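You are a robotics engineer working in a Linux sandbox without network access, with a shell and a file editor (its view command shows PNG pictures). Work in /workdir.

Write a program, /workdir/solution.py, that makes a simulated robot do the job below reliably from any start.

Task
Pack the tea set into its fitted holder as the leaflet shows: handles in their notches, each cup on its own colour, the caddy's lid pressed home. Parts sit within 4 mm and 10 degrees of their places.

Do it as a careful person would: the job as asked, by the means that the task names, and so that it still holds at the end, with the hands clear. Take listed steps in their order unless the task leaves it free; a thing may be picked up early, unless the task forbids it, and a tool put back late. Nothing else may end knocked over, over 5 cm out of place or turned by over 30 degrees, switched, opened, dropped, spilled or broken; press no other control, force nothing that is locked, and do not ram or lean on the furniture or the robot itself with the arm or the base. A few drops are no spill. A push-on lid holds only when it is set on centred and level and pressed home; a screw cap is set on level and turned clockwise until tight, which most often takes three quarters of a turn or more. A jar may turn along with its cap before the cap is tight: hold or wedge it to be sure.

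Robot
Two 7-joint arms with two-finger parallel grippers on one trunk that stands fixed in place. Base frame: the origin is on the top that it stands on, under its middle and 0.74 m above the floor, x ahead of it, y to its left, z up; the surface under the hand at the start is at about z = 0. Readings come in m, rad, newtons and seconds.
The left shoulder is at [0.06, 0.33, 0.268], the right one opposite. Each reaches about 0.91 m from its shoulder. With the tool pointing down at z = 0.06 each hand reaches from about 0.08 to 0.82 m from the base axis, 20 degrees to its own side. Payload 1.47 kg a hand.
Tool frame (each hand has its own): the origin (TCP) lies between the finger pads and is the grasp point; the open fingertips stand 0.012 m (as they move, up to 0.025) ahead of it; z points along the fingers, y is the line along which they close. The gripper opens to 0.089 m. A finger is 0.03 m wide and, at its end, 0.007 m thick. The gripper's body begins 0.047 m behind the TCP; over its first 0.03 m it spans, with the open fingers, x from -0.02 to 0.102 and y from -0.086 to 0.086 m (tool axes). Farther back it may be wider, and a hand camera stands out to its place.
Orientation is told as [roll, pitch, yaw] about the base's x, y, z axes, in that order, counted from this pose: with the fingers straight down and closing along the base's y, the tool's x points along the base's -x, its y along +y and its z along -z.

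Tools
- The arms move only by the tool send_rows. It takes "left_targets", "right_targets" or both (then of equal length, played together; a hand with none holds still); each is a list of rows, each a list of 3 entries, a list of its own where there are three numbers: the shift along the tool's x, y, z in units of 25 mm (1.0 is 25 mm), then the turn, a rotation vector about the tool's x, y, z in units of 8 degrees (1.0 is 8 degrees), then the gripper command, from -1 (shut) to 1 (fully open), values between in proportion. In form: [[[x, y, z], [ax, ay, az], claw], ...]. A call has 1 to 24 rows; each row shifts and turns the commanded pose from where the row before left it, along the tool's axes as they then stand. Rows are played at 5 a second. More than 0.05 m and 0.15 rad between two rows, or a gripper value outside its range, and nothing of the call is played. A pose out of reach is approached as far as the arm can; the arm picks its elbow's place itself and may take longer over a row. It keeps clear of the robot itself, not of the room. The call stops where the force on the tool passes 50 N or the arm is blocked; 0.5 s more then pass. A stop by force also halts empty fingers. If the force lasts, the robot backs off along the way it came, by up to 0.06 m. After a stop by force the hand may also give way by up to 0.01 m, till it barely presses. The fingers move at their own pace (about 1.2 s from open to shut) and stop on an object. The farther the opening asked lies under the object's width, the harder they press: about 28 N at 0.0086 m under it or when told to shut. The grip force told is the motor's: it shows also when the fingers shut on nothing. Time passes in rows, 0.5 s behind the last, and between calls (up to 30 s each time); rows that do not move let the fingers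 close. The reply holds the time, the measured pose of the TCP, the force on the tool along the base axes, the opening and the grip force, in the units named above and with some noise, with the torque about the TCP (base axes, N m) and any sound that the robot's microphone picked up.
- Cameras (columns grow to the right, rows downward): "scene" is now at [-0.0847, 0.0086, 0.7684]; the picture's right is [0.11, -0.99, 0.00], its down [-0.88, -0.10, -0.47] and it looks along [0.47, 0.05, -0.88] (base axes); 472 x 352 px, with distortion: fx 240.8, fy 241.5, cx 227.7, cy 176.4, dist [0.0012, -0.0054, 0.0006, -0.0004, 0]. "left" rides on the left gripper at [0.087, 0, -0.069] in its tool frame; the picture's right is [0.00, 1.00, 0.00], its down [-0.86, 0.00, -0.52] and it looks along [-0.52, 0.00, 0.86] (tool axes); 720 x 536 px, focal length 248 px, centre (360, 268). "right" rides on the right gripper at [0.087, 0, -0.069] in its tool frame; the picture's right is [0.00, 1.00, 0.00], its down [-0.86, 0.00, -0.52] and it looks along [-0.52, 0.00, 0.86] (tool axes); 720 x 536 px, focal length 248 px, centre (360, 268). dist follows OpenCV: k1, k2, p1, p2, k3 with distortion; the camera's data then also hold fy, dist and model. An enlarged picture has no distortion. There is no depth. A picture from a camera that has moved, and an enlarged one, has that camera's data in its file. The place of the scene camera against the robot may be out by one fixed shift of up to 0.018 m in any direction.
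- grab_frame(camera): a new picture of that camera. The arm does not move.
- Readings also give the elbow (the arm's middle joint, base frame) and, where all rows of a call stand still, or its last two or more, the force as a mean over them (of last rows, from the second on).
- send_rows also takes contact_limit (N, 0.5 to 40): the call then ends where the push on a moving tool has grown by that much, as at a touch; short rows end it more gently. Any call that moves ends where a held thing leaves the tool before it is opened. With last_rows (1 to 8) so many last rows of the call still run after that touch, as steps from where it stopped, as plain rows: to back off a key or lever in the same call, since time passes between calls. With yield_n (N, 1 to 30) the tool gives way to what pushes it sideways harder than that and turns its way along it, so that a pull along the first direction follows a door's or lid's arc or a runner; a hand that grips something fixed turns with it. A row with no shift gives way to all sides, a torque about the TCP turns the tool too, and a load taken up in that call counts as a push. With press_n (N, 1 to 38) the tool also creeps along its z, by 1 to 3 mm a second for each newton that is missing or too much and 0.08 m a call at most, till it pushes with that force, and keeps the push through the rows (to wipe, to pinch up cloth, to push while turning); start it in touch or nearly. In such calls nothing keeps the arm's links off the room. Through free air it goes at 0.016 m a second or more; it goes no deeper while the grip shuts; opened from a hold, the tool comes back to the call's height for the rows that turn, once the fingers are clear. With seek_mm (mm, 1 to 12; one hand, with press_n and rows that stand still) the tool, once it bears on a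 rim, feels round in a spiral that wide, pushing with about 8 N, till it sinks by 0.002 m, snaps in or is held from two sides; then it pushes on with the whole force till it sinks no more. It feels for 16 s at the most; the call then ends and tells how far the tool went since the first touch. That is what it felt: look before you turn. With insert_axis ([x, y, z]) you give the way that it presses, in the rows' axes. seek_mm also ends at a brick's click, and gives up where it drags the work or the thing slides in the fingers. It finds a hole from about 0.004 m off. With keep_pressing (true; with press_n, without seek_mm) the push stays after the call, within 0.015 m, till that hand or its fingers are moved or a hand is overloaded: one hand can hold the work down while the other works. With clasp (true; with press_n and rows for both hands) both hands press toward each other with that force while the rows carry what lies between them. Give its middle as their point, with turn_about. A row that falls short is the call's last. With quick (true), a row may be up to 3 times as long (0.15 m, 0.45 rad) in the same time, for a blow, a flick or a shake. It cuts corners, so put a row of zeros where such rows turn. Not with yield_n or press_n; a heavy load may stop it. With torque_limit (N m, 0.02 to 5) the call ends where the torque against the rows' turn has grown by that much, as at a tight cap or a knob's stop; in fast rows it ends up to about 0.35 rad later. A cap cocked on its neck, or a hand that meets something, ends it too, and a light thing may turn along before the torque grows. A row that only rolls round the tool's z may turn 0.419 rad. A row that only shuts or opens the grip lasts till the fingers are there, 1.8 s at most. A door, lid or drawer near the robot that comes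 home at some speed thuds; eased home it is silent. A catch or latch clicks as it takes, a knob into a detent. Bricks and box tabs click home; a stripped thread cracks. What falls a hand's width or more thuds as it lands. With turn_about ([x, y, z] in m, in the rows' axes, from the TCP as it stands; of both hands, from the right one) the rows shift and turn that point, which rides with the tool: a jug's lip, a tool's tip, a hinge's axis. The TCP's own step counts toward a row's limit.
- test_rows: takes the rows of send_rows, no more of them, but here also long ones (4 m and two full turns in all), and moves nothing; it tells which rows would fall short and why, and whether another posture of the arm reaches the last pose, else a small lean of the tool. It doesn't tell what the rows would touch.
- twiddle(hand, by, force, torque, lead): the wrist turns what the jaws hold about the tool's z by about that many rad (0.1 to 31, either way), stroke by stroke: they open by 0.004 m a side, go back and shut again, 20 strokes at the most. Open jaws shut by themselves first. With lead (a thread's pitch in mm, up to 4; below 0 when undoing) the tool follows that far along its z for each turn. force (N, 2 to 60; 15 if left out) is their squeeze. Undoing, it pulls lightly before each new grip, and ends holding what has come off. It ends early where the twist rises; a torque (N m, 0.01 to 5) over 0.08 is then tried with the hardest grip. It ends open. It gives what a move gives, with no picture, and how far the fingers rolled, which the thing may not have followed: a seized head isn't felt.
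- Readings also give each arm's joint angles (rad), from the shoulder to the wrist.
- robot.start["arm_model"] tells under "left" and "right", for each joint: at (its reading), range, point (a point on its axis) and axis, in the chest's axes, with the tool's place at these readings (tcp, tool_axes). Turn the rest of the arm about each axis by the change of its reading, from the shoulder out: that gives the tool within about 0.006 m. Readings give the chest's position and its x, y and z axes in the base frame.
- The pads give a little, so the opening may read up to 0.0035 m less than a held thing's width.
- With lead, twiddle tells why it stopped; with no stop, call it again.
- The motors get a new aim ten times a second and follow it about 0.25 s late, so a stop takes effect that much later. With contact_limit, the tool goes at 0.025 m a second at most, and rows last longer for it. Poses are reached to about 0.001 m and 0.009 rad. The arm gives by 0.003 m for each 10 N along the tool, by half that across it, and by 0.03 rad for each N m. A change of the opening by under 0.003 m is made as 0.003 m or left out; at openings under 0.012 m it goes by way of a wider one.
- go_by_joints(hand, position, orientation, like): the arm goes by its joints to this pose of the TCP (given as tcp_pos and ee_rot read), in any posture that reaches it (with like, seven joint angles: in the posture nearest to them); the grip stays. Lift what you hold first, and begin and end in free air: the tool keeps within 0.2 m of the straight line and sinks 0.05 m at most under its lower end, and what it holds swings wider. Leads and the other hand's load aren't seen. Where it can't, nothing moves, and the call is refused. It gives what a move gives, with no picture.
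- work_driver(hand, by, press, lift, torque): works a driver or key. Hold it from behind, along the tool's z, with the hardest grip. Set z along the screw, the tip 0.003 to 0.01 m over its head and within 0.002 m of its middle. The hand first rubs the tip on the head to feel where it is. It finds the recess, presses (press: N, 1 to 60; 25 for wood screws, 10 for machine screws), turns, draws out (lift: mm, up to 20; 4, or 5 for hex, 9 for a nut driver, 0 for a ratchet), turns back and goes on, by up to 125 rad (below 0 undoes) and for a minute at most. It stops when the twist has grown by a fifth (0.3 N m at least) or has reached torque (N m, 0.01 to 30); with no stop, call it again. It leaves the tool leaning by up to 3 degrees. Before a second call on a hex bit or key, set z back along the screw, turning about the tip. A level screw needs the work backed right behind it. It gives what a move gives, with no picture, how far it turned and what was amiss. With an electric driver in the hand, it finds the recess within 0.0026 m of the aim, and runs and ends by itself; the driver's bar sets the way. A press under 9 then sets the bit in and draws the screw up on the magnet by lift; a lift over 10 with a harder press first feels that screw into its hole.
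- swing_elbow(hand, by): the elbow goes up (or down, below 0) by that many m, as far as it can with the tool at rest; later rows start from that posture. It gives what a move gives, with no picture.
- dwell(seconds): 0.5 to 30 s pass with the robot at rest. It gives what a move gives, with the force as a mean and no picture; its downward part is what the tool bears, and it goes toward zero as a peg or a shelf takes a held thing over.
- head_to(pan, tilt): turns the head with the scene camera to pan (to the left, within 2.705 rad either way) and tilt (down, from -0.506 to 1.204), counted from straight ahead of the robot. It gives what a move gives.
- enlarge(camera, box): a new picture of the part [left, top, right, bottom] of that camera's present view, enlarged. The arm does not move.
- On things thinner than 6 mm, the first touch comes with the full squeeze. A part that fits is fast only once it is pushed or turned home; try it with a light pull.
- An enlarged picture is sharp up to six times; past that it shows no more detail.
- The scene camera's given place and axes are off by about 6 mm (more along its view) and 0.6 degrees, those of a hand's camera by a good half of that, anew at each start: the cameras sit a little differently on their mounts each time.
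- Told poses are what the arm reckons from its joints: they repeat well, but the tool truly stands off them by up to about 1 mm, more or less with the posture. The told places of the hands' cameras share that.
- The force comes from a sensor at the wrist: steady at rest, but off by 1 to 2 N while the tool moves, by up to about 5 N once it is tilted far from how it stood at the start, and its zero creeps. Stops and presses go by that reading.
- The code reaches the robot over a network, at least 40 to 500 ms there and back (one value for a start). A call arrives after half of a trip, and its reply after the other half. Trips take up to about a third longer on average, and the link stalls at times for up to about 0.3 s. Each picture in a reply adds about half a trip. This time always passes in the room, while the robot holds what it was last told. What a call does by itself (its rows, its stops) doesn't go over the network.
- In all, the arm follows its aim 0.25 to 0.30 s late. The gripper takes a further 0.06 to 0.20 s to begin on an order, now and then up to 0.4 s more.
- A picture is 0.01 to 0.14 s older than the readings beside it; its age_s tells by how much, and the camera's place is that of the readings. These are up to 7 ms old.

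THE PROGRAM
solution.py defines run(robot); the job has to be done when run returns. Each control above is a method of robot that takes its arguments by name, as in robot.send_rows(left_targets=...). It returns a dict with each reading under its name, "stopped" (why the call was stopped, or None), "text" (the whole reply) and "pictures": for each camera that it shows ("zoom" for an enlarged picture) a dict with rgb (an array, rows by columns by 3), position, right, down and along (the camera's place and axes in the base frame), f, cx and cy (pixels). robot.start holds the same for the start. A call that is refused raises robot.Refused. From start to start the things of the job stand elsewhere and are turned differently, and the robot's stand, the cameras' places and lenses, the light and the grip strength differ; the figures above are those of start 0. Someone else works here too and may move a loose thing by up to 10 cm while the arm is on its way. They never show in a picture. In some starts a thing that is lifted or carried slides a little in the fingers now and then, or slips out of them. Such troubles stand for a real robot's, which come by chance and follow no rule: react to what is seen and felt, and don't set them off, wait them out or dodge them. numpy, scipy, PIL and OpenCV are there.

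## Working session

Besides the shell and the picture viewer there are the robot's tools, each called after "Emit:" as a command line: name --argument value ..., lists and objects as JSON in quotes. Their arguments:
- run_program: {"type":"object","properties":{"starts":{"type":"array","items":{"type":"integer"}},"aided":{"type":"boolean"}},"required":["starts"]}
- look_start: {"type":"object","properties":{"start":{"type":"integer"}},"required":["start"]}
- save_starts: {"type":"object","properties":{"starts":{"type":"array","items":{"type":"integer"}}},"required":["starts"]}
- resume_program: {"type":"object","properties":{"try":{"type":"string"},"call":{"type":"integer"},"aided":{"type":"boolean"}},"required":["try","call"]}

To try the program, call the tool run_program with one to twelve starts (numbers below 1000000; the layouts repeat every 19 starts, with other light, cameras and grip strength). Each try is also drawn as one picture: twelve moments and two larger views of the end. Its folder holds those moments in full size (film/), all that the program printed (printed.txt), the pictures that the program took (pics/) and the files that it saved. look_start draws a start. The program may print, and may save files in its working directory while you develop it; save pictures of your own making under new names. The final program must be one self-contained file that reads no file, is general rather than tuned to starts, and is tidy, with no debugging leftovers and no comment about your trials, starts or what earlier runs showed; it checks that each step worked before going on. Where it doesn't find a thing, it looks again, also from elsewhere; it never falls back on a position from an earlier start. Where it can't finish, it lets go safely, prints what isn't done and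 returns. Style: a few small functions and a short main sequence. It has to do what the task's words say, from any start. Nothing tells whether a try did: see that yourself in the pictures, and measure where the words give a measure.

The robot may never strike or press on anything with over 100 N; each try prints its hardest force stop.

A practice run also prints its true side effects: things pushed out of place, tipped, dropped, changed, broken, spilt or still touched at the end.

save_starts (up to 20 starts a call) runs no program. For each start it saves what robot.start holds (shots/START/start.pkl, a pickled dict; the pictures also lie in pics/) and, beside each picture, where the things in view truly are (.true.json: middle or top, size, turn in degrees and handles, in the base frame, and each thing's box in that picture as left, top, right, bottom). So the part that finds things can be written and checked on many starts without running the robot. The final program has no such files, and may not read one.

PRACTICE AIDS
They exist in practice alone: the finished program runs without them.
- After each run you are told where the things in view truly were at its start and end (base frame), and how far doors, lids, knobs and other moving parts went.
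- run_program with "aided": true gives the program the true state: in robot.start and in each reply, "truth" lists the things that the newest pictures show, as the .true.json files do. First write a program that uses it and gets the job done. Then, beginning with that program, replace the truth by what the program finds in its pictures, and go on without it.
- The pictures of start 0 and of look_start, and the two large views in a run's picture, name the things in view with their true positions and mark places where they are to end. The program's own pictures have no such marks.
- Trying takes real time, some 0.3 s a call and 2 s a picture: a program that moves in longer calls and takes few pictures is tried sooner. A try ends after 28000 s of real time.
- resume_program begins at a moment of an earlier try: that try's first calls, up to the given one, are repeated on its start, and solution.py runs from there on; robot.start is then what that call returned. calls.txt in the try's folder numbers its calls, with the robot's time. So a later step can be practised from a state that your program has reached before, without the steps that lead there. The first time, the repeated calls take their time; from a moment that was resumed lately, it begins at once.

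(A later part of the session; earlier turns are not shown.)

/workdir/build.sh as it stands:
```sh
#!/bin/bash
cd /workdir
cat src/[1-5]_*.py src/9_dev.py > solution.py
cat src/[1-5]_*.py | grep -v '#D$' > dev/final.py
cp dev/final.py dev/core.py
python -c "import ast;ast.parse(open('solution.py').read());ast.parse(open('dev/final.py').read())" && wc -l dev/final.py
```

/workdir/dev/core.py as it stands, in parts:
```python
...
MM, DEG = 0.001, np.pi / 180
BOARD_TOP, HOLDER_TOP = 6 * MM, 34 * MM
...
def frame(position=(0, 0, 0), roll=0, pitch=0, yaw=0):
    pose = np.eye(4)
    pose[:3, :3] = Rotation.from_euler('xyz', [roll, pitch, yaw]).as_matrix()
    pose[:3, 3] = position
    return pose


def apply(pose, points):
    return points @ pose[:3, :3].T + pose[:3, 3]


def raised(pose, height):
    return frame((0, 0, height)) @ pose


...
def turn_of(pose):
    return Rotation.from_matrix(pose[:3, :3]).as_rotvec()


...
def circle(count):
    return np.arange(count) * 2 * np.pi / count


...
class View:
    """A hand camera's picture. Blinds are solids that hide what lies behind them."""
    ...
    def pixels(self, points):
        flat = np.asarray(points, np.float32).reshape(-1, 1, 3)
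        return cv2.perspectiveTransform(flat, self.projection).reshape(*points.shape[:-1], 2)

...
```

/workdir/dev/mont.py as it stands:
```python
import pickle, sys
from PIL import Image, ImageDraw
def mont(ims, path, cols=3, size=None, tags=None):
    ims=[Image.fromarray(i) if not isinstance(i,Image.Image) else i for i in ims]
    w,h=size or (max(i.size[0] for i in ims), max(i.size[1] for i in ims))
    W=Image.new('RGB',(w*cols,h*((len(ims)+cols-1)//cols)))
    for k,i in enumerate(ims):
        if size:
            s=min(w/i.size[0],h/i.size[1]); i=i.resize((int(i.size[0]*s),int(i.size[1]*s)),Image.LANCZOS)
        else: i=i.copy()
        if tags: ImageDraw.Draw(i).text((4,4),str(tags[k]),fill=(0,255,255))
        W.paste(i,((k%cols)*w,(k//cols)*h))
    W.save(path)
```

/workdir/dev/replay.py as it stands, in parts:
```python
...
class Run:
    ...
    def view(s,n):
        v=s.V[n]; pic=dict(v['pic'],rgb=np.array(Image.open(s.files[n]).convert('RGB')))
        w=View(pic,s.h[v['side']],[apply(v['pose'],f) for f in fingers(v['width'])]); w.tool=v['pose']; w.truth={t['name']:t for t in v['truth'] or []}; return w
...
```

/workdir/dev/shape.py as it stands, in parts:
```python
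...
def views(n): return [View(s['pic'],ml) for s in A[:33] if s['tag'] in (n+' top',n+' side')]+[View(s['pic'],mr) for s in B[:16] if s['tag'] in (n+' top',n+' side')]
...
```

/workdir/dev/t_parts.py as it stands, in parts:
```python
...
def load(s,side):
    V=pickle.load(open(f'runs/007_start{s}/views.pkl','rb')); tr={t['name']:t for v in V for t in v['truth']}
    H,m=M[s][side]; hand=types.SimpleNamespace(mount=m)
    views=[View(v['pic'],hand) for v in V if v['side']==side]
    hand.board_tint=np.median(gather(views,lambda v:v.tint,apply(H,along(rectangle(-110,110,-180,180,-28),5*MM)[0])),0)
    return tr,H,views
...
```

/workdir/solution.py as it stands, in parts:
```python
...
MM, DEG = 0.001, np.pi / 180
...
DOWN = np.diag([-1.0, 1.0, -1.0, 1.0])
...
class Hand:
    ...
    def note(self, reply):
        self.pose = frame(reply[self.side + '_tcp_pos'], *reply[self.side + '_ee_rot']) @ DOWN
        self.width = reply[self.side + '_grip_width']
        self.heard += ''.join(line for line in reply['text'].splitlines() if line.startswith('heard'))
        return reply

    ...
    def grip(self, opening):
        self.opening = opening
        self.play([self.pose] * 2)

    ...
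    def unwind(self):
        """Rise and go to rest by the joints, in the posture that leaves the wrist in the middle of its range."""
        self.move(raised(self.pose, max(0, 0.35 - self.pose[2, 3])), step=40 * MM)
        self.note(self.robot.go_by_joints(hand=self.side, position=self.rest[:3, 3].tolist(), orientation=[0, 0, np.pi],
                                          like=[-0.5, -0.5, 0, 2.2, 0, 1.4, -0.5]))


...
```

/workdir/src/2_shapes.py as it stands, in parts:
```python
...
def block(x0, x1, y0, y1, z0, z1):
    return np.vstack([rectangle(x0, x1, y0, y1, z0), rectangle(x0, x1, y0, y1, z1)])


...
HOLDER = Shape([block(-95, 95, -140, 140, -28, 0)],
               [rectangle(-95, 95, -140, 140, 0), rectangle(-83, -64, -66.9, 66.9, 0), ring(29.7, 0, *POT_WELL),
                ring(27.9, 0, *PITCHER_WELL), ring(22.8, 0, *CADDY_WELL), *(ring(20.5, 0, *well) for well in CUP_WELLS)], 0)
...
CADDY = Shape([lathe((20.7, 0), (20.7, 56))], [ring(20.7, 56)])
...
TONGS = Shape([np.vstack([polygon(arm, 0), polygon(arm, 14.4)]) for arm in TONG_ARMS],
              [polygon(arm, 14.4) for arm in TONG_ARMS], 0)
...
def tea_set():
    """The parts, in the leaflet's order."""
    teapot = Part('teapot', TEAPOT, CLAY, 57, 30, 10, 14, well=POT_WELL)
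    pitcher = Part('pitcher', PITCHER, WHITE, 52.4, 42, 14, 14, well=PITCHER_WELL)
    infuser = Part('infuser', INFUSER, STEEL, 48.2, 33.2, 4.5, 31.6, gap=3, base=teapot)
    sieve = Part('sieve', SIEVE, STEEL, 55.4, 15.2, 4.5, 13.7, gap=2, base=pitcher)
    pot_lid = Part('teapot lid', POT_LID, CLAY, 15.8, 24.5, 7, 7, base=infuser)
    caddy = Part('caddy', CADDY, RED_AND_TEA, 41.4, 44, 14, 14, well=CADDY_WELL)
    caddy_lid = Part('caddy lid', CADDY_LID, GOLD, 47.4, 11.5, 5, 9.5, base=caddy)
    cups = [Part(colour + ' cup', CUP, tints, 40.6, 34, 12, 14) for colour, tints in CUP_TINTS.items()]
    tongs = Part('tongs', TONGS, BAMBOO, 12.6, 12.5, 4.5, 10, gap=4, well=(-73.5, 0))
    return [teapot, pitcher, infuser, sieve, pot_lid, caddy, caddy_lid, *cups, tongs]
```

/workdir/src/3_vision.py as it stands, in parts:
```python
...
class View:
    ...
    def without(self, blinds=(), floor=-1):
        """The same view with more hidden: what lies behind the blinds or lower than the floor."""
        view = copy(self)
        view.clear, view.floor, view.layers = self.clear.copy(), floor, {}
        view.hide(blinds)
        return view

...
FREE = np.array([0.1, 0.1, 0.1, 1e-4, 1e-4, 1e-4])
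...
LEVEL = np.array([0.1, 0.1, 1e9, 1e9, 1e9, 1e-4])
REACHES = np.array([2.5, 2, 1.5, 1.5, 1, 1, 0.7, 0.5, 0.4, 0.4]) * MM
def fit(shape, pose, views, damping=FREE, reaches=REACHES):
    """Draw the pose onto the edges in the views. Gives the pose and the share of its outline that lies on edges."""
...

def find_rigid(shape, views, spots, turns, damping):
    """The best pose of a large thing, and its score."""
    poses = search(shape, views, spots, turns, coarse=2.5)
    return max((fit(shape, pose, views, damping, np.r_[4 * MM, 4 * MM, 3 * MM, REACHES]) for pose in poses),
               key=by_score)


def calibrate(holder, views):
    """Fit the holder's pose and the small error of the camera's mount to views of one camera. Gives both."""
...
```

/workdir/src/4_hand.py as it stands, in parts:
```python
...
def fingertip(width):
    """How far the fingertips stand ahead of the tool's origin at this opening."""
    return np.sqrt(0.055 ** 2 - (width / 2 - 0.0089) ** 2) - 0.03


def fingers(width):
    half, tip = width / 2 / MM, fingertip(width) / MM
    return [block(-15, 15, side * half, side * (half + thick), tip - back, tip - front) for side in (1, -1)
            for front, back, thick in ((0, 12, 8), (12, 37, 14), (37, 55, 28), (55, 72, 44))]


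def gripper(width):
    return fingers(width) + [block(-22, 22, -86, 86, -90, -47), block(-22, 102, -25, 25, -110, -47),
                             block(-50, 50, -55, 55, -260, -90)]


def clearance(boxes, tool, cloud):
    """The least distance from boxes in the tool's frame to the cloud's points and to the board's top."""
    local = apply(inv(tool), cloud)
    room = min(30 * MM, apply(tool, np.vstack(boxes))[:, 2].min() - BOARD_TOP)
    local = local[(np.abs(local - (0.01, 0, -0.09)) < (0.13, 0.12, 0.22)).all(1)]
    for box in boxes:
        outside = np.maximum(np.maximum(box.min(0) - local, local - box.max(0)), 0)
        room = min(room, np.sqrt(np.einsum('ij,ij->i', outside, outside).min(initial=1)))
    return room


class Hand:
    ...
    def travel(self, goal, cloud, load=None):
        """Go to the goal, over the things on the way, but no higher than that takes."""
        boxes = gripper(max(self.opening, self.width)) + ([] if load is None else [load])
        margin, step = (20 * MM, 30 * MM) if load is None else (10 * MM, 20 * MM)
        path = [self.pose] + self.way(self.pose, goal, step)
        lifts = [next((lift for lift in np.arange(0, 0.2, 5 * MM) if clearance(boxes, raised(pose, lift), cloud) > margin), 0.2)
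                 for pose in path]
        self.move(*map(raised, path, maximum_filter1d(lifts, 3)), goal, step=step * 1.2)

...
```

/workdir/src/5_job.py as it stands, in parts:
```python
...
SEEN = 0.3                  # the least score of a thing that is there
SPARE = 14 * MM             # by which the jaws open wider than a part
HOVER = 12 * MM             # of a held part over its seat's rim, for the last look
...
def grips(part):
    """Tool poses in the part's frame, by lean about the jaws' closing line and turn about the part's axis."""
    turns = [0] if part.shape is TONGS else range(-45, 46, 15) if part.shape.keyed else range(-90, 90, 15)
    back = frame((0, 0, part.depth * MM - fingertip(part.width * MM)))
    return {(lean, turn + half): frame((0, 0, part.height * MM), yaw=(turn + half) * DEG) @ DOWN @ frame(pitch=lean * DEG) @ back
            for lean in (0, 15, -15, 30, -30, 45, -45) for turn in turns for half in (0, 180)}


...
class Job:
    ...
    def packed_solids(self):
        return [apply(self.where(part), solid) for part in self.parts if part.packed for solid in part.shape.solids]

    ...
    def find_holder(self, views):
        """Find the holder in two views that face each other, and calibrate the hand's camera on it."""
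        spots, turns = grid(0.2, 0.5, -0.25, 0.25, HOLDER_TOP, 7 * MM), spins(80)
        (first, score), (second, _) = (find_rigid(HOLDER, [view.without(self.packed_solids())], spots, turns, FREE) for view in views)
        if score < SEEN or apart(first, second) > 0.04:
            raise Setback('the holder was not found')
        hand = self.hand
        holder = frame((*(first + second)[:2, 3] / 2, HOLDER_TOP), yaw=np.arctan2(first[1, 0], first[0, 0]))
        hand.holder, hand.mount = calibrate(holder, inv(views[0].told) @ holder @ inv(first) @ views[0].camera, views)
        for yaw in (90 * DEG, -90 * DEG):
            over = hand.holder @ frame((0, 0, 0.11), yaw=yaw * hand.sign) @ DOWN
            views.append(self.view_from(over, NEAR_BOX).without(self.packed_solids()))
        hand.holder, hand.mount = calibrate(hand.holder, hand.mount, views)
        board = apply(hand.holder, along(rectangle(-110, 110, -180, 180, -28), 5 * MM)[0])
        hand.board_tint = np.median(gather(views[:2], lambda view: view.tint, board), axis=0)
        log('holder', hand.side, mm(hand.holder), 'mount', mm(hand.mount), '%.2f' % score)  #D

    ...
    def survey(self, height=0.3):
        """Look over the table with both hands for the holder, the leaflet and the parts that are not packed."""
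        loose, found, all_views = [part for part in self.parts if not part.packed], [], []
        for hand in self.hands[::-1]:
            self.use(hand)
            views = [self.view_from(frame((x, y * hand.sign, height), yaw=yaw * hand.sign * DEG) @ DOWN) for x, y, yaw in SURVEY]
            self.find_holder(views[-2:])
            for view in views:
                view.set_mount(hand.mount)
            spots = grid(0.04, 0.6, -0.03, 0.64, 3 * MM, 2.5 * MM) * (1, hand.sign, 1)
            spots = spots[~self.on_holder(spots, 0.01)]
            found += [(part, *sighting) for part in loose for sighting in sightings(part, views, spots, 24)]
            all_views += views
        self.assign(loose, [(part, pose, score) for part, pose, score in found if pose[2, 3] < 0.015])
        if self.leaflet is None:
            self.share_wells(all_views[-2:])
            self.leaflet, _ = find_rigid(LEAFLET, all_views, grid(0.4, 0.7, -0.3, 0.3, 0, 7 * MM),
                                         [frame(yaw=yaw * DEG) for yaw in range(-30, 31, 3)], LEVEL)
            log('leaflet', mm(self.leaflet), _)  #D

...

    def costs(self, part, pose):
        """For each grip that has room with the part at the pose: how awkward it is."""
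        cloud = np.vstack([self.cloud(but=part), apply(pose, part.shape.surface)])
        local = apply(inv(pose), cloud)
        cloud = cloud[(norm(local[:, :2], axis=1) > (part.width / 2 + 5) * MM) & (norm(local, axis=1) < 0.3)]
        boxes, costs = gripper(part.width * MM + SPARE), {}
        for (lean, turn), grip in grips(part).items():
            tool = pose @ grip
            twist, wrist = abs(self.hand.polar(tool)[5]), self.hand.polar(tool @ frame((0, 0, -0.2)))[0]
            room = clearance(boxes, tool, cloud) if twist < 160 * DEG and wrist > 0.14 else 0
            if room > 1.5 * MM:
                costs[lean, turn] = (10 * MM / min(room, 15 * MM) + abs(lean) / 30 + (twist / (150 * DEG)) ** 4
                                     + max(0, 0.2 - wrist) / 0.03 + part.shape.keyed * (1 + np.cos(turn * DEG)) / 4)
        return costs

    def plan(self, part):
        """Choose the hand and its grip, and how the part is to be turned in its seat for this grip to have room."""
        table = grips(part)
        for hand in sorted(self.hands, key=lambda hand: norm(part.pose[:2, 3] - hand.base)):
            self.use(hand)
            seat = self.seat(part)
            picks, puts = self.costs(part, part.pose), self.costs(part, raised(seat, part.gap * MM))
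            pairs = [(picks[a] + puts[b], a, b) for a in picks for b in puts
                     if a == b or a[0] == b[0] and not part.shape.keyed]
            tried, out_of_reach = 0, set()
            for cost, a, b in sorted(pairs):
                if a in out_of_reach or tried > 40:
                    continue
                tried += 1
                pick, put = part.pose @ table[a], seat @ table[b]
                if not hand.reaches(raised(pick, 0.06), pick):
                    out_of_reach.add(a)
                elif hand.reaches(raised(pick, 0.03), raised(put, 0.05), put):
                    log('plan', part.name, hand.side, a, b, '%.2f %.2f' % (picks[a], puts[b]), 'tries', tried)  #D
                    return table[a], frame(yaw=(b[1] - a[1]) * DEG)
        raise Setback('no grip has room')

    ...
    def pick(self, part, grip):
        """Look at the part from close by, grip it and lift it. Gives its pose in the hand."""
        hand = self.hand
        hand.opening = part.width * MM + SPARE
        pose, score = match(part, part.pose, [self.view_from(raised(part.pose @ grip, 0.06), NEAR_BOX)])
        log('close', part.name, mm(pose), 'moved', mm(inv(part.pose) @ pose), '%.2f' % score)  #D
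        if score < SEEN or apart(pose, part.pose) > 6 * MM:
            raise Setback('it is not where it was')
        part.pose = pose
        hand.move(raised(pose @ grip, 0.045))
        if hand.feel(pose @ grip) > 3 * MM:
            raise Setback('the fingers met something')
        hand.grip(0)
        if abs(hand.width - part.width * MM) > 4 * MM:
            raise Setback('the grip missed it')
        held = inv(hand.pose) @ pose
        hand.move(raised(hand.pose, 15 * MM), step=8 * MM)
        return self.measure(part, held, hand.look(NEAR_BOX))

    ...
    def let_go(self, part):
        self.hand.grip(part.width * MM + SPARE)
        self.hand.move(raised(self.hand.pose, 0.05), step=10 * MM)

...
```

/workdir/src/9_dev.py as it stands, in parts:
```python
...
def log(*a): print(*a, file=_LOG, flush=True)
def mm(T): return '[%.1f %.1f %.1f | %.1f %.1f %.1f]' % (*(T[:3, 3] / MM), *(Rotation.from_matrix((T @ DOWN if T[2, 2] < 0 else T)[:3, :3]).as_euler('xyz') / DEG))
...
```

View /workdir/runs/010_start20/film.png

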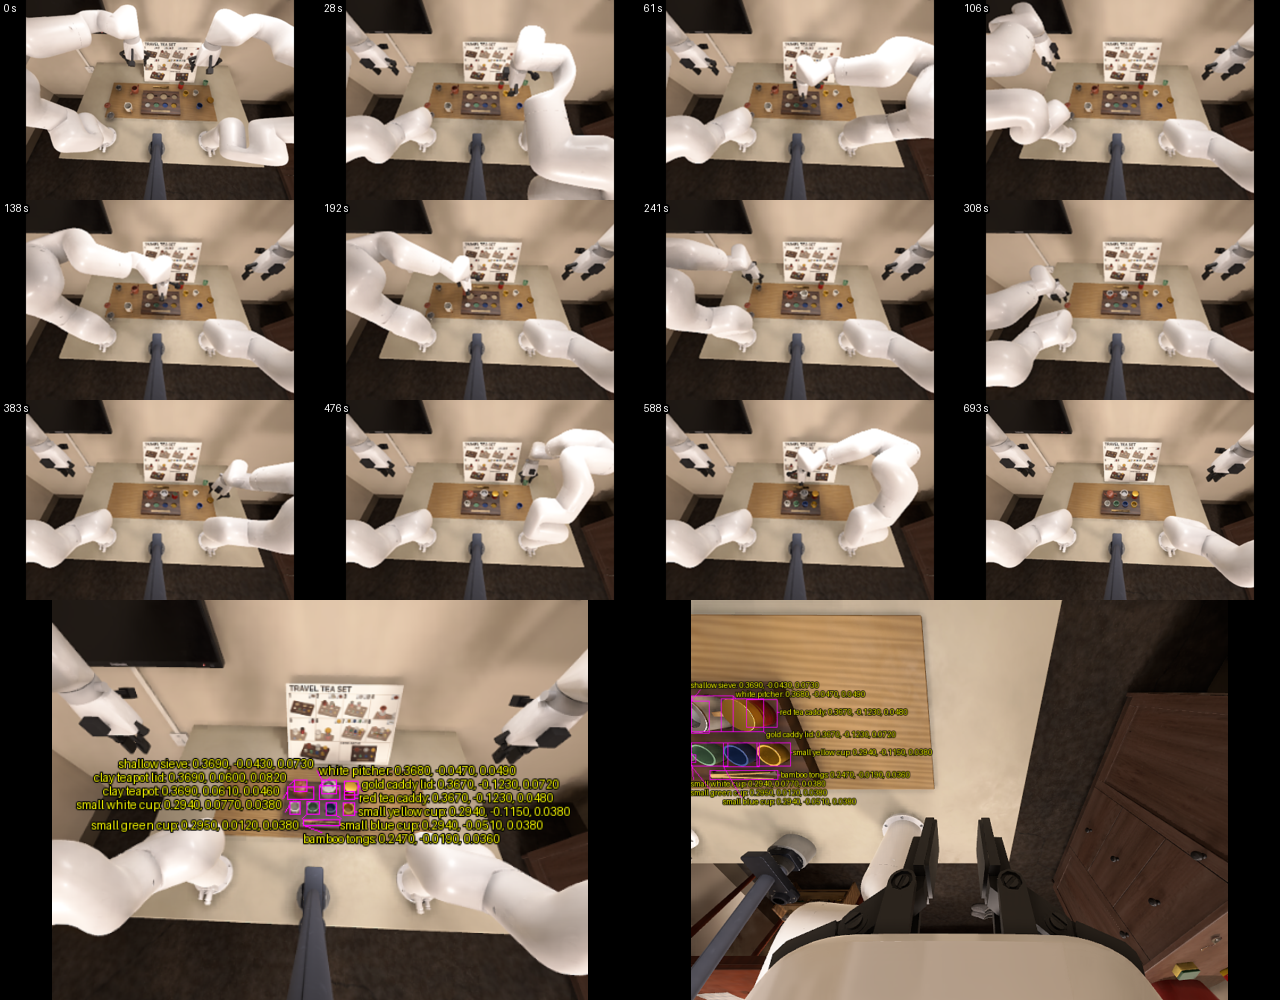

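```bash
cd /workdir && python - <<'E'
import sys,glob; sys.path.insert(0,'dev')
from mont import mont
from PIL import Image
fs=sorted(glob.glob('runs/003_start0/pics/*zoom.png')); print(fs)
mont([Image.open(f).convert('RGB') for f in fs],'view/a.png',4,(400,300),[f[-12:] for f in fs])
E
```

```text
['runs/003_start0/pics/006_zoom.png', 'runs/003_start0/pics/009_zoom.png', 'runs/003_start0/pics/010_zoom.png', 'runs/003_start0/pics/011_zoom.png', 'runs/003_start0/pics/013_zoom.png', 'runs/003_start0/pics/014_zoom.png', 'runs/003_start0/pics/015_zoom.png']
```

View /workdir/view/a.png

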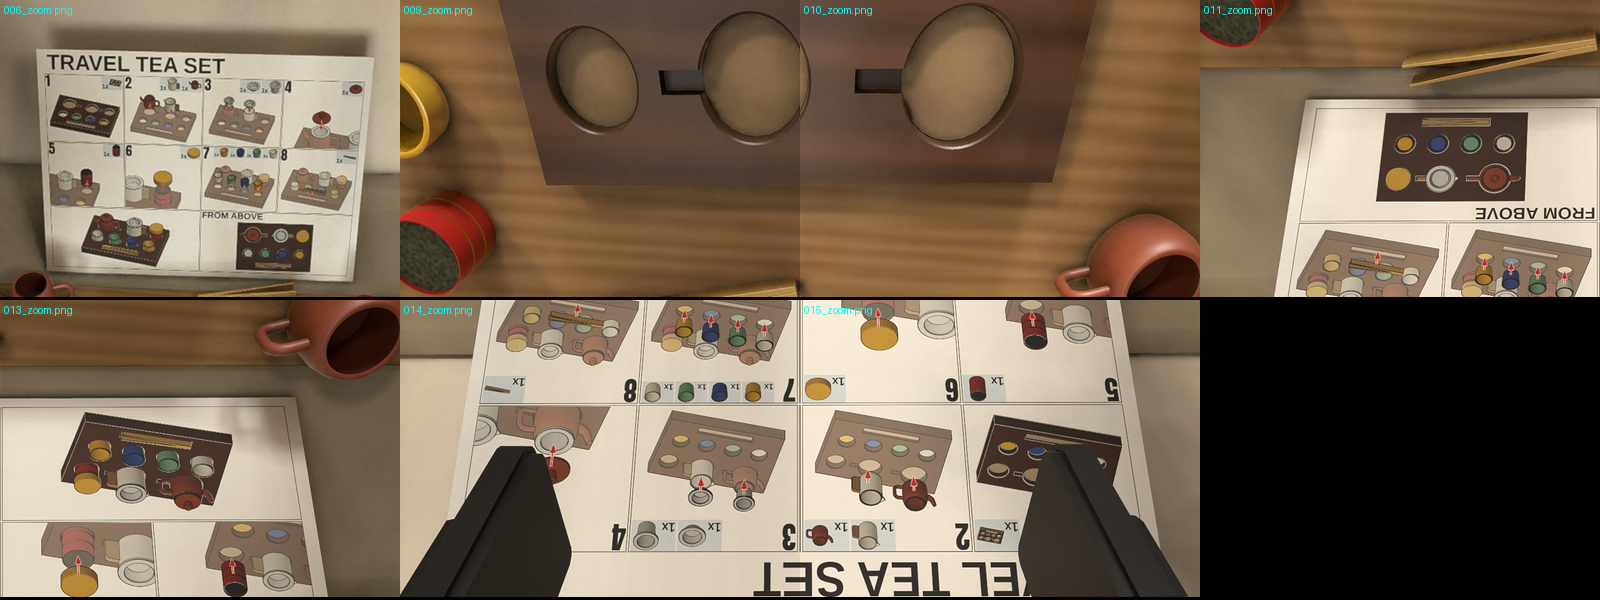

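```bash
cd /workdir && cat src/[1-4]_*.py | grep -v '#D$' > solution.py && cat >> solution.py <<'E'

import pickle
def run(robot):
    H=[Hand(robot,'left'),Hand(robot,'right')]
    for h in H: h.unwind()
    h=H[0]; out=[]
    robot.head_to(pan=0,tilt=0.9)
    for k,(x,y) in enumerate((((0,0,-1),(1,0,0)),((1,0,0),(0,0,1)))):
        T=np.eye(4); T[:3,:3]=np.c_[x,y,(0,-1,0)]; T[:3,3]=(0.27,-0.04,0.33)
        T[:3,:3]=Rotation.from_rotvec([0,-0.67,0]).as_matrix()@T[:3,:3]
        h.note(robot.go_by_joints(hand='left',position=T[:3,3].tolist(),orientation=Rotation.from_matrix((T@DOWN)[:3,:3]).as_euler('xyz').tolist()))
        for w in (89.4,55,26.6,0)[:4 if k==0 else 1]:
            h.grip(w*MM)
            p=robot.enlarge(camera='scene',box=[140,110,290,240])['pictures']['zoom']
            out.append((h.pose,h.width,p))
    pickle.dump(out,open('g.pkl','wb'))
E
echo ok
```

```text
ok
```

Emit:
run_program --starts '[0]'

```text
start 0: the program ran to its end; ended at 28 s after 17 calls; force stops 0; side effects: none; picture: runs/011_start0/film.png
truly, at the start (base frame, m): clay teapot middle [0.466, 0.24, 0.032], turned -78.0 degrees; deep infuser middle [0.422, 0.442, 0.021], turned -43.0 degrees; clay teapot lid middle [0.494, 0.377, 0.02], turned -177.0 degrees; white pitcher middle [0.239, 0.248, 0.035], turned -170.0 degrees; shallow sieve middle [0.225, 0.421, 0.015], turned -51.0 degrees; small white cup middle [0.404, -0.357, 0.024], turned -133.0 degrees; small green cup middle [0.39, -0.255, 0.024], turned 153.0 degrees; small blue cup middle [0.289, -0.247, 0.024], turned 37.0 degrees; small yellow cup middle [0.379, -0.179, 0.024], turned -105.0 degrees; red tea caddy middle [0.445, -0.18, 0.034], turned -90.0 degrees; bamboo tongs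 middle [0.493, -0.035, 0.014], turned -80.0 degrees; gold caddy lid middle [0.182, -0.081, 0.011], turned -14.0 degrees; tea set leaflet middle [0.625, 0.03, 0.133], turned -90.0 degrees; fitted tea holder middle [0.32, 0.03, 0.02], turned -90.0 degrees; tea board middle [0.35, 0.03, 0.003], turned -90.0 degrees
truly, at the end (base frame, m): clay teapot middle [0.466, 0.24, 0.032], turned -78.0 degrees; deep infuser middle [0.422, 0.442, 0.021], turned -43.0 degrees; clay teapot lid middle [0.494, 0.377, 0.02], turned -177.0 degrees; white pitcher middle [0.239, 0.248, 0.035], turned -170.0 degrees; shallow sieve middle [0.225, 0.421, 0.015], turned -51.0 degrees; small white cup middle [0.404, -0.357, 0.024], turned -133.0 degrees; small green cup middle [0.39, -0.255, 0.024], turned 153.0 degrees; small blue cup middle [0.289, -0.247, 0.024], turned 37.0 degrees; small yellow cup middle [0.379, -0.179, 0.024], turned -105.0 degrees; red tea caddy middle [0.445, -0.18, 0.034], turned -90.0 degrees; bamboo tongs middle [0.493, -0.035, 0.014], turned -80.0 degrees; gold caddy lid middle [0.182, -0.081, 0.011], turned -14.0 degrees; fitted tea holder middle [0.32, 0.03, 0.02], turned -90.0 degrees; tea board middle [0.35, 0.03, 0.003], turned -90.0 degrees; tea set leaflet middle [0.625, 0.03, 0.133], turned -90.0 degrees
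```

```bash
cd /workdir && cat > /tmp/g.py <<'E'
import sys,pickle; sys.path.insert(0,'dev')
from core import *; from mont import mont
import types
out=pickle.load(open('runs/011_start0/g.pkl','rb')); ims=[]
for T,w,p in out:
    v=View(p,types.SimpleNamespace(mount=np.eye(4)))
    im=np.array(p['rgb']).copy()
    side=abs(T[2,1])>.5
    for a in range(-100,101,20):
        for b in range(-140,41,20):
            u=v.pixels(apply(T,np.array([[a,0,b] if side else [0,a,b]])*MM))[0]
            cv2.circle(im,(int(u[0]),int(u[1])),3 if a==0 or b==0 else 2,(255,0,0) if a and b else (0,255,0),-1)
    ims.append(im); print(im.shape,w)
mont(ims,'view/a.png',3,(600,520))
E
python /tmp/g.py
```

```text
(351, 472, 3) 0.0888
(351, 472, 3) 0.0548
(351, 472, 3) 0.0268
(351, 472, 3) 0.0
(351, 472, 3) 0.0884
```

View /workdir/view/a.png

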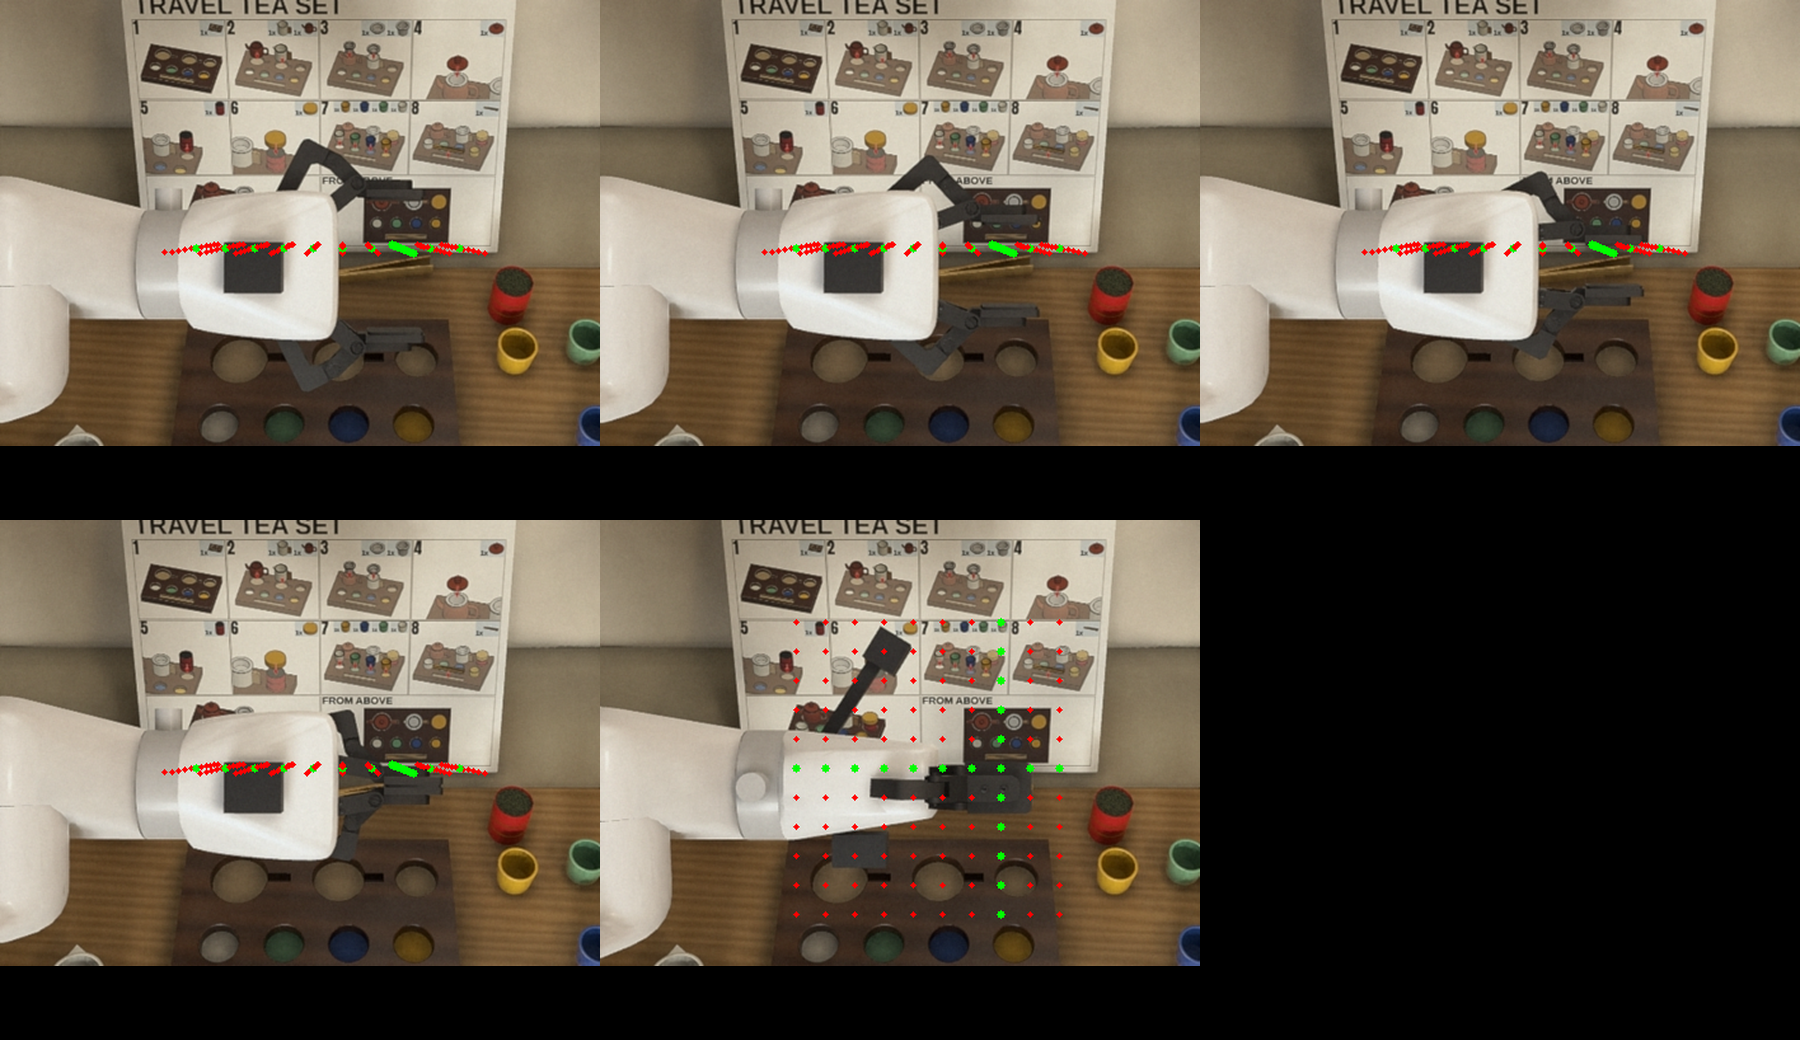

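```bash
cd /workdir && python - <<'E'
def sub(f,*pairs):
    s=open(f).read()
    for a,b in pairs:
        assert s.count(a)==1,(f,a,s.count(a)); s=s.replace(a,b)
    open(f,'w').write(s)
open('dev/sub.py','w').write('''def sub(f,*pairs):
    s=open(f).read()
    for a,b in pairs:
        assert s.count(a)==1,(f,a,s.count(a)); s=s.replace(a,b)
    open(f,'w').write(s)
def between(f,a,b,new):
    s=open(f).read(); i=s.index(a); j=s.index(b,i) if b else len(s); open(f,'w').write(s[:i]+new+s[j:])
''')
sub('src/2_shapes.py',("12.6, 12.5, 4.5, 10, gap=4, well","12.6, 12.5, 4, 5.5, well"))
sub('src/4_hand.py',
("((0, 12, 8), (12, 37, 14), (37, 55, 28), (55, 72, 44))]","((0, 10, 8), (10, 37, 14), (37, 55, 28), (55, 95, 50))]"),
("[block(-22, 22, -86, 86, -90, -47), block(-22, 102, -25, 25, -110, -47),","[block(-25, 25, -52, 52, -90, -45), block(-22, 102, -18, 18, -110, -55),"),
('''    """The least distance from boxes in the tool's frame to the cloud's points and to the board's top."""
    local = apply(inv(tool), cloud)
    room = min(30 * MM, apply(tool, np.vstack(boxes))[:, 2].min() - BOARD_TOP)
    local = local[(np.abs(local - (0.01, 0, -0.09)) < (0.13, 0.12, 0.22)).all(1)]
    for box in boxes:
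        outside = np.maximum(np.maximum(box.min(0) - local, local - box.max(0)), 0)
        room = min(room, np.sqrt(np.einsum('ij,ij->i', outside, outside).min(initial=1)))
    return room
''','''    """For each box in the tool's frame: its distance from the cloud's points and from the board's top."""
    local = apply(inv(tool), cloud)
    local = local[(np.abs(local - (0.01, 0, -0.09)) < (0.13, 0.12, 0.22)).all(1)]
    outside = (np.maximum(np.maximum(box.min(0) - local, local - box.max(0)), 0) for box in boxes)
    return np.minimum([np.sqrt(np.einsum('ij,ij->i', out, out).min(initial=1)) for out in outside],
                      apply(tool, np.array(boxes))[..., 2].min(1) - BOARD_TOP)
'''),
("cloud) > margin), 0.2)","cloud).min() > margin), 0.2)"))
sub('src/5_job.py',
("SPARE = 14 * MM             # by which the jaws open wider than a part","SPARE, SLACK = 13 * MM, 8 * MM      # by which the jaws open wider than a part, to take it and to let it go"),
('''    """Tool poses in the part's frame, by lean about the jaws' closing line and turn about the part's axis."""
    turns = [0] if part.shape is TONGS else range(-45, 46, 15) if part.shape.keyed else range(-90, 90, 15)
    back = frame((0, 0, part.depth * MM - fingertip(part.width * MM)))
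    return {(lean, turn + half): frame((0, 0, part.height * MM), yaw=(turn + half) * DEG) @ DOWN @ frame(pitch=lean * DEG) @ back
            for lean in (0, 15, -15, 30, -30, 45, -45) for turn in turns for half in (0, 180)}
''','''    """Tool poses in the part's frame, by lean about the jaws' line, turn about the part's axis and shift along it."""
    turns = [0] if part.shape is TONGS else range(-45, 46, 15) if part.shape.keyed else range(-90, 90, 15)
    shifts = range(-30, 31, 10) if part.shape is TONGS else [0]
    back = frame((0, 0, part.depth * MM - fingertip(part.width * MM)))
    return {(lean, turn + half, shift):
            frame((shift * MM, 0, part.height * MM), yaw=(turn + half) * DEG) @ DOWN @ frame(pitch=lean * DEG) @ back
            for lean in range(-45, 46, 15) for turn in turns for half in (0, 180) for shift in shifts}
'''),
('''        (first, score), (second, _) = (find_rigid(HOLDER, [view.without(self.packed_solids())], spots, turns, FREE) for view in views)
''','''        views = [view.without(self.packed_solids()) for view in views]
        (first, score), (second, _) = (find_rigid(HOLDER, [view], spots, turns) for view in views)
'''),
('''        holder = frame((*(first + second)[:2, 3] / 2, HOLDER_TOP), yaw=np.arctan2(first[1, 0], first[0, 0]))
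        hand.holder, hand.mount = calibrate(holder, inv(views[0].told) @ holder @ inv(first) @ views[0].camera, views)
''','''        hand.holder, hand.mount = calibrate(frame((first + second)[:3, 3] / 2, yaw=turn_of(first)[2]), views)
'''),
("calibrate(hand.holder, hand.mount, views)","calibrate(hand.holder, views)"),
("range(-30, 31, 3)], LEVEL)","range(-30, 31, 3)])"),
('''    def costs(self, part, pose):
        """For each grip that has room with the part at the pose: how awkward it is."""
        cloud = np.vstack([self.cloud(but=part), apply(pose, part.shape.surface)])
        local = apply(inv(pose), cloud)
        cloud = cloud[(norm(local[:, :2], axis=1) > (part.width / 2 + 5) * MM) & (norm(local, axis=1) < 0.3)]
        boxes, costs = gripper(part.width * MM + SPARE), {}
        for (lean, turn), grip in grips(part).items():
''','''    def costs(self, part, pose, spare):
        """For each grip that has room with the part at the pose: how awkward it is."""
        cloud = np.vstack([self.cloud(but=part), apply(pose, part.shape.surface)])
        local = apply(inv(pose), cloud)
        cloud = cloud[(norm(local[:, :2], axis=1) > (part.width / 2 + 5) * MM) & (norm(local, axis=1) < 0.3)]
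        boxes, costs = gripper(part.width * MM + spare), {}
        for (lean, turn, shift), grip in grips(part).items():
'''),
('''            room = clearance(boxes, tool, cloud) if twist < 160 * DEG and wrist > 0.14 else 0
            if room > 1.5 * MM:
                costs[lean, turn] = (10 * MM / min(room, 15 * MM) + abs(lean) / 30 + (twist / (150 * DEG)) ** 4
                                     + max(0, 0.2 - wrist) / 0.03 + part.shape.keyed * (1 + np.cos(turn * DEG)) / 4)
''','''            if twist < 160 * DEG and wrist > 0.14 and min(room := clearance(boxes, tool, cloud)) > 1.5 * MM:
                costs[lean, turn, shift] = (np.maximum(6 * MM / room - 0.4, 0).sum() + (abs(lean) + abs(shift)) / 30
                                            + (twist / (150 * DEG)) ** 4 + max(0, 0.2 - wrist) / 0.03
                                            + part.shape.keyed * (1 + np.cos(turn * DEG)) / 4)
'''),
("self.costs(part, part.pose), self.costs(part, raised(seat, part.gap * MM))","self.costs(part, part.pose, SPARE), self.costs(part, raised(seat, part.gap * MM), SLACK)"),
("self.hand.grip(part.width * MM + SPARE)","self.hand.grip(part.width * MM + SLACK)"),
('''        part.pose = pose

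    def press''','''        part.pose = fit(part.shape, seat, [view], LEVEL)[0] if part.shape is CADDY else seat
        log('level', mm(inv(seat) @ fit(part.shape, seat, [view], LEVEL)[0]))  #D

    def press'''),
)
sub('src/3_vision.py',
("def find_rigid(shape, views, spots, turns, damping):","def find_rigid(shape, views, spots, turns):"),
('''    return max((fit(shape, pose, views, damping, np.r_[4 * MM, 4 * MM, 3 * MM, REACHES]) for pose in poses),
               key=by_score)''','''    return max((fit(shape, pose, views, LEVEL, np.r_[4 * MM, 4 * MM, 3 * MM, REACHES]) for pose in poses), key=by_score)'''))
E
./build.sh; grep -n -A12 "plan caddy right" runs/010_start20/log.txt | cut -c1-250 | head -5; grep -B6 "lowered caddy" runs/010_start20/log.txt | cut -c1-250
```

```text
895 dev/final.py
186:plan caddy right (0, 225) (0, -30) 0.67 0.67 tries 1
187-   rows right 19 {} [475.6 -177.1 119.4 | -0.4 -0.1 -135.1] off [0.8 -0.5 -0.0 | 0.2 -0.0 0.1] w 54.7 [0.4 0.4 0.4] None 349.3 
188-   pic 143 right
189-close caddy [474.5 -179.4 3.3 | 0.3 -0.6 -0.0] moved [-0.7 -1.5 -2.4 | 0.2 -0.9 -0.0] 0.74
190-   rows right 2 {} [473.5 -179.9 101.6 | 0.3 0.7 -135.1] off [-0.5 -0.2 0.4 | -0.1 0.0 0.1] w 54.7 [0.4 0.1 0.6] None 351.2 
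   rows right 11 {} [368.5 -123.4 98.9 | 0.0 0.1 -119.8] off [-0.8 0.3 -0.4 | 0.4 0.1 -0.0] w 41.2 [ 0.3 -0.1  0. ] None 361.8 
   pic 150 right
held caddy [0.1 -0.3 52.2 | -0.5 0.5 -135.1] slid [0.2 0.1 0.3 | 0.3 0.2 0.0] 0.57
hover [319.3 -20.1 34.3 | -0.0 -0.0 0.3] 0.64 off [0.3 -0.6 0.9 | 0.5 0.4 0.0]
   rows right 2 {} [367.5 -122.0 90.4 | 0.7 -0.1 -119.8] off [0.6 -0.3 1.0 | 0.0 -0.0 0.0] w 41.2 [ 0.3 -0.1  0.4] None 363.8 
   rows right 6 {'contact_limit': 5} [368.2 -121.8 83.6 | 0.7 -0.1 -119.8] off [1.1 0.4 -15.2 | 0.0 -0.0 0.0] w 41.2 [ 0.4  0.1 -0.2] stopped in row 4 (right hand): the force on the tool changed by as much as was asked; the commanded pose now lies on
lowered caddy [0.9 0.6 11.2 | -0.0 0.0 -0.0]
--
   rows right 2 {} [368.0 -123.0 98.6 | 0.7 0.0 -119.8] off [-0.0 0.7 -0.2 | 0.0 0.1 0.0] w 41.2 [ 0.3 -0.3  0.2] None 368.2 
   pic 155 right
held caddy [0.0 -0.2 52.1 | -0.5 0.4 -135.1] slid [-0.0 -0.1 0.0 | -0.1 -0.0 -0.0] 0.53
hover [319.2 -20.2 34.2 | -0.0 -0.0 0.3] 0.64 off [-0.1 -0.7 0.3 | -0.1 0.0 0.0]
   rows right 2 {} [367.5 -122.3 91.1 | 0.7 0.5 -119.8] off [0.5 -0.1 0.2 | -0.0 0.5 0.0] w 41.2 [0.4 0.  0.2] None 370.1 
   rows right 6 {'contact_limit': 5} [367.5 -122.8 71.3 | 0.6 -0.2 -119.8] off [0.1 0.2 -3.0 | 0.1 -0.2 0.0] w 41.2 [ 0.4 -0.2  1.2] stopped in row 6 (right hand): the force on the tool changed by as much as was asked; the commanded pose now lies on 
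lowered caddy [-0.0 -0.1 -1.0 | -0.1 0.2 -0.0]
--
   rows right 2 {} [367.6 -122.5 115.1 | 1.7 -3.0 -134.6] off [0.9 0.1 0.9 | 0.2 0.1 -0.2] w 48.0 [0.3 0.  0.5] None 399.1 
   pic 173 right
held caddy lid [1.7 -0.3 29.7 | 1.0 -3.5 135.2] slid [0.1 -0.0 0.1 | -0.2 -0.0 0.0] 0.60
hover [319.3 -20.0 34.2 | -0.0 -0.0 0.3] 0.70 off [0.4 -0.1 -0.6 | -0.1 -0.1 0.3]
   rows right 2 {} [367.8 -123.1 108.8 | 2.1 -3.3 -135.1] off [0.5 0.7 0.3 | -0.3 -0.1 0.3] w 48.0 [ 0.3 -0.1  0.6] None 400.9 
   rows right 5 {'contact_limit': 5} [367.7 -122.3 105.7 | 2.0 -3.2 -135.1] off [0.2 0.5 -15.2 | -0.2 0.0 0.3] w 48.0 [0.2 0.  0.7] stopped in row 3 (right hand): the force on the tool changed by as much as was asked; the commanded pose now lies on t
lowered caddy lid [0.6 -0.8 11.1 | -0.2 0.2 -0.3]
--
   rows right 2 {} [367.1 -122.7 115.9 | 1.7 -3.5 -135.0] off [0.3 -0.1 0.2 | 0.0 -0.3 0.2] w 48.0 [0.1 0.1 0.5] None 405.3 
   pic 178 right
held caddy lid [2.1 -0.4 29.4 | 2.2 -5.4 135.2] slid [0.4 -0.2 0.3 | -1.2 -1.9 -0.0] 0.61
hover [319.4 -19.9 34.2 | -0.0 -0.0 0.3] 0.69 off [0.3 0.2 0.3 | -0.9 -1.7 -0.2]
   rows right 2 {} [367.4 -122.4 108.8 | 2.3 -5.3 -134.6] off [-0.0 0.0 -0.0 | -0.0 0.1 -0.2] w 48.0 [0.2 0.1 0.8] None 407.3 
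   rows right 5 {'contact_limit': 5} [367.8 -122.2 95.0 | 2.3 -5.3 -134.8] off [-0.1 0.4 -4.7 | -0.0 0.1 0.0] w 48.0 [ 0.3 -0.2  1.5] stopped in row 5 (right hand): the force on the tool changed by as much as was asked; the commanded pose now lies on
lowered caddy lid [0.2 -0.4 0.7 | -0.1 -0.1 -0.0]
```

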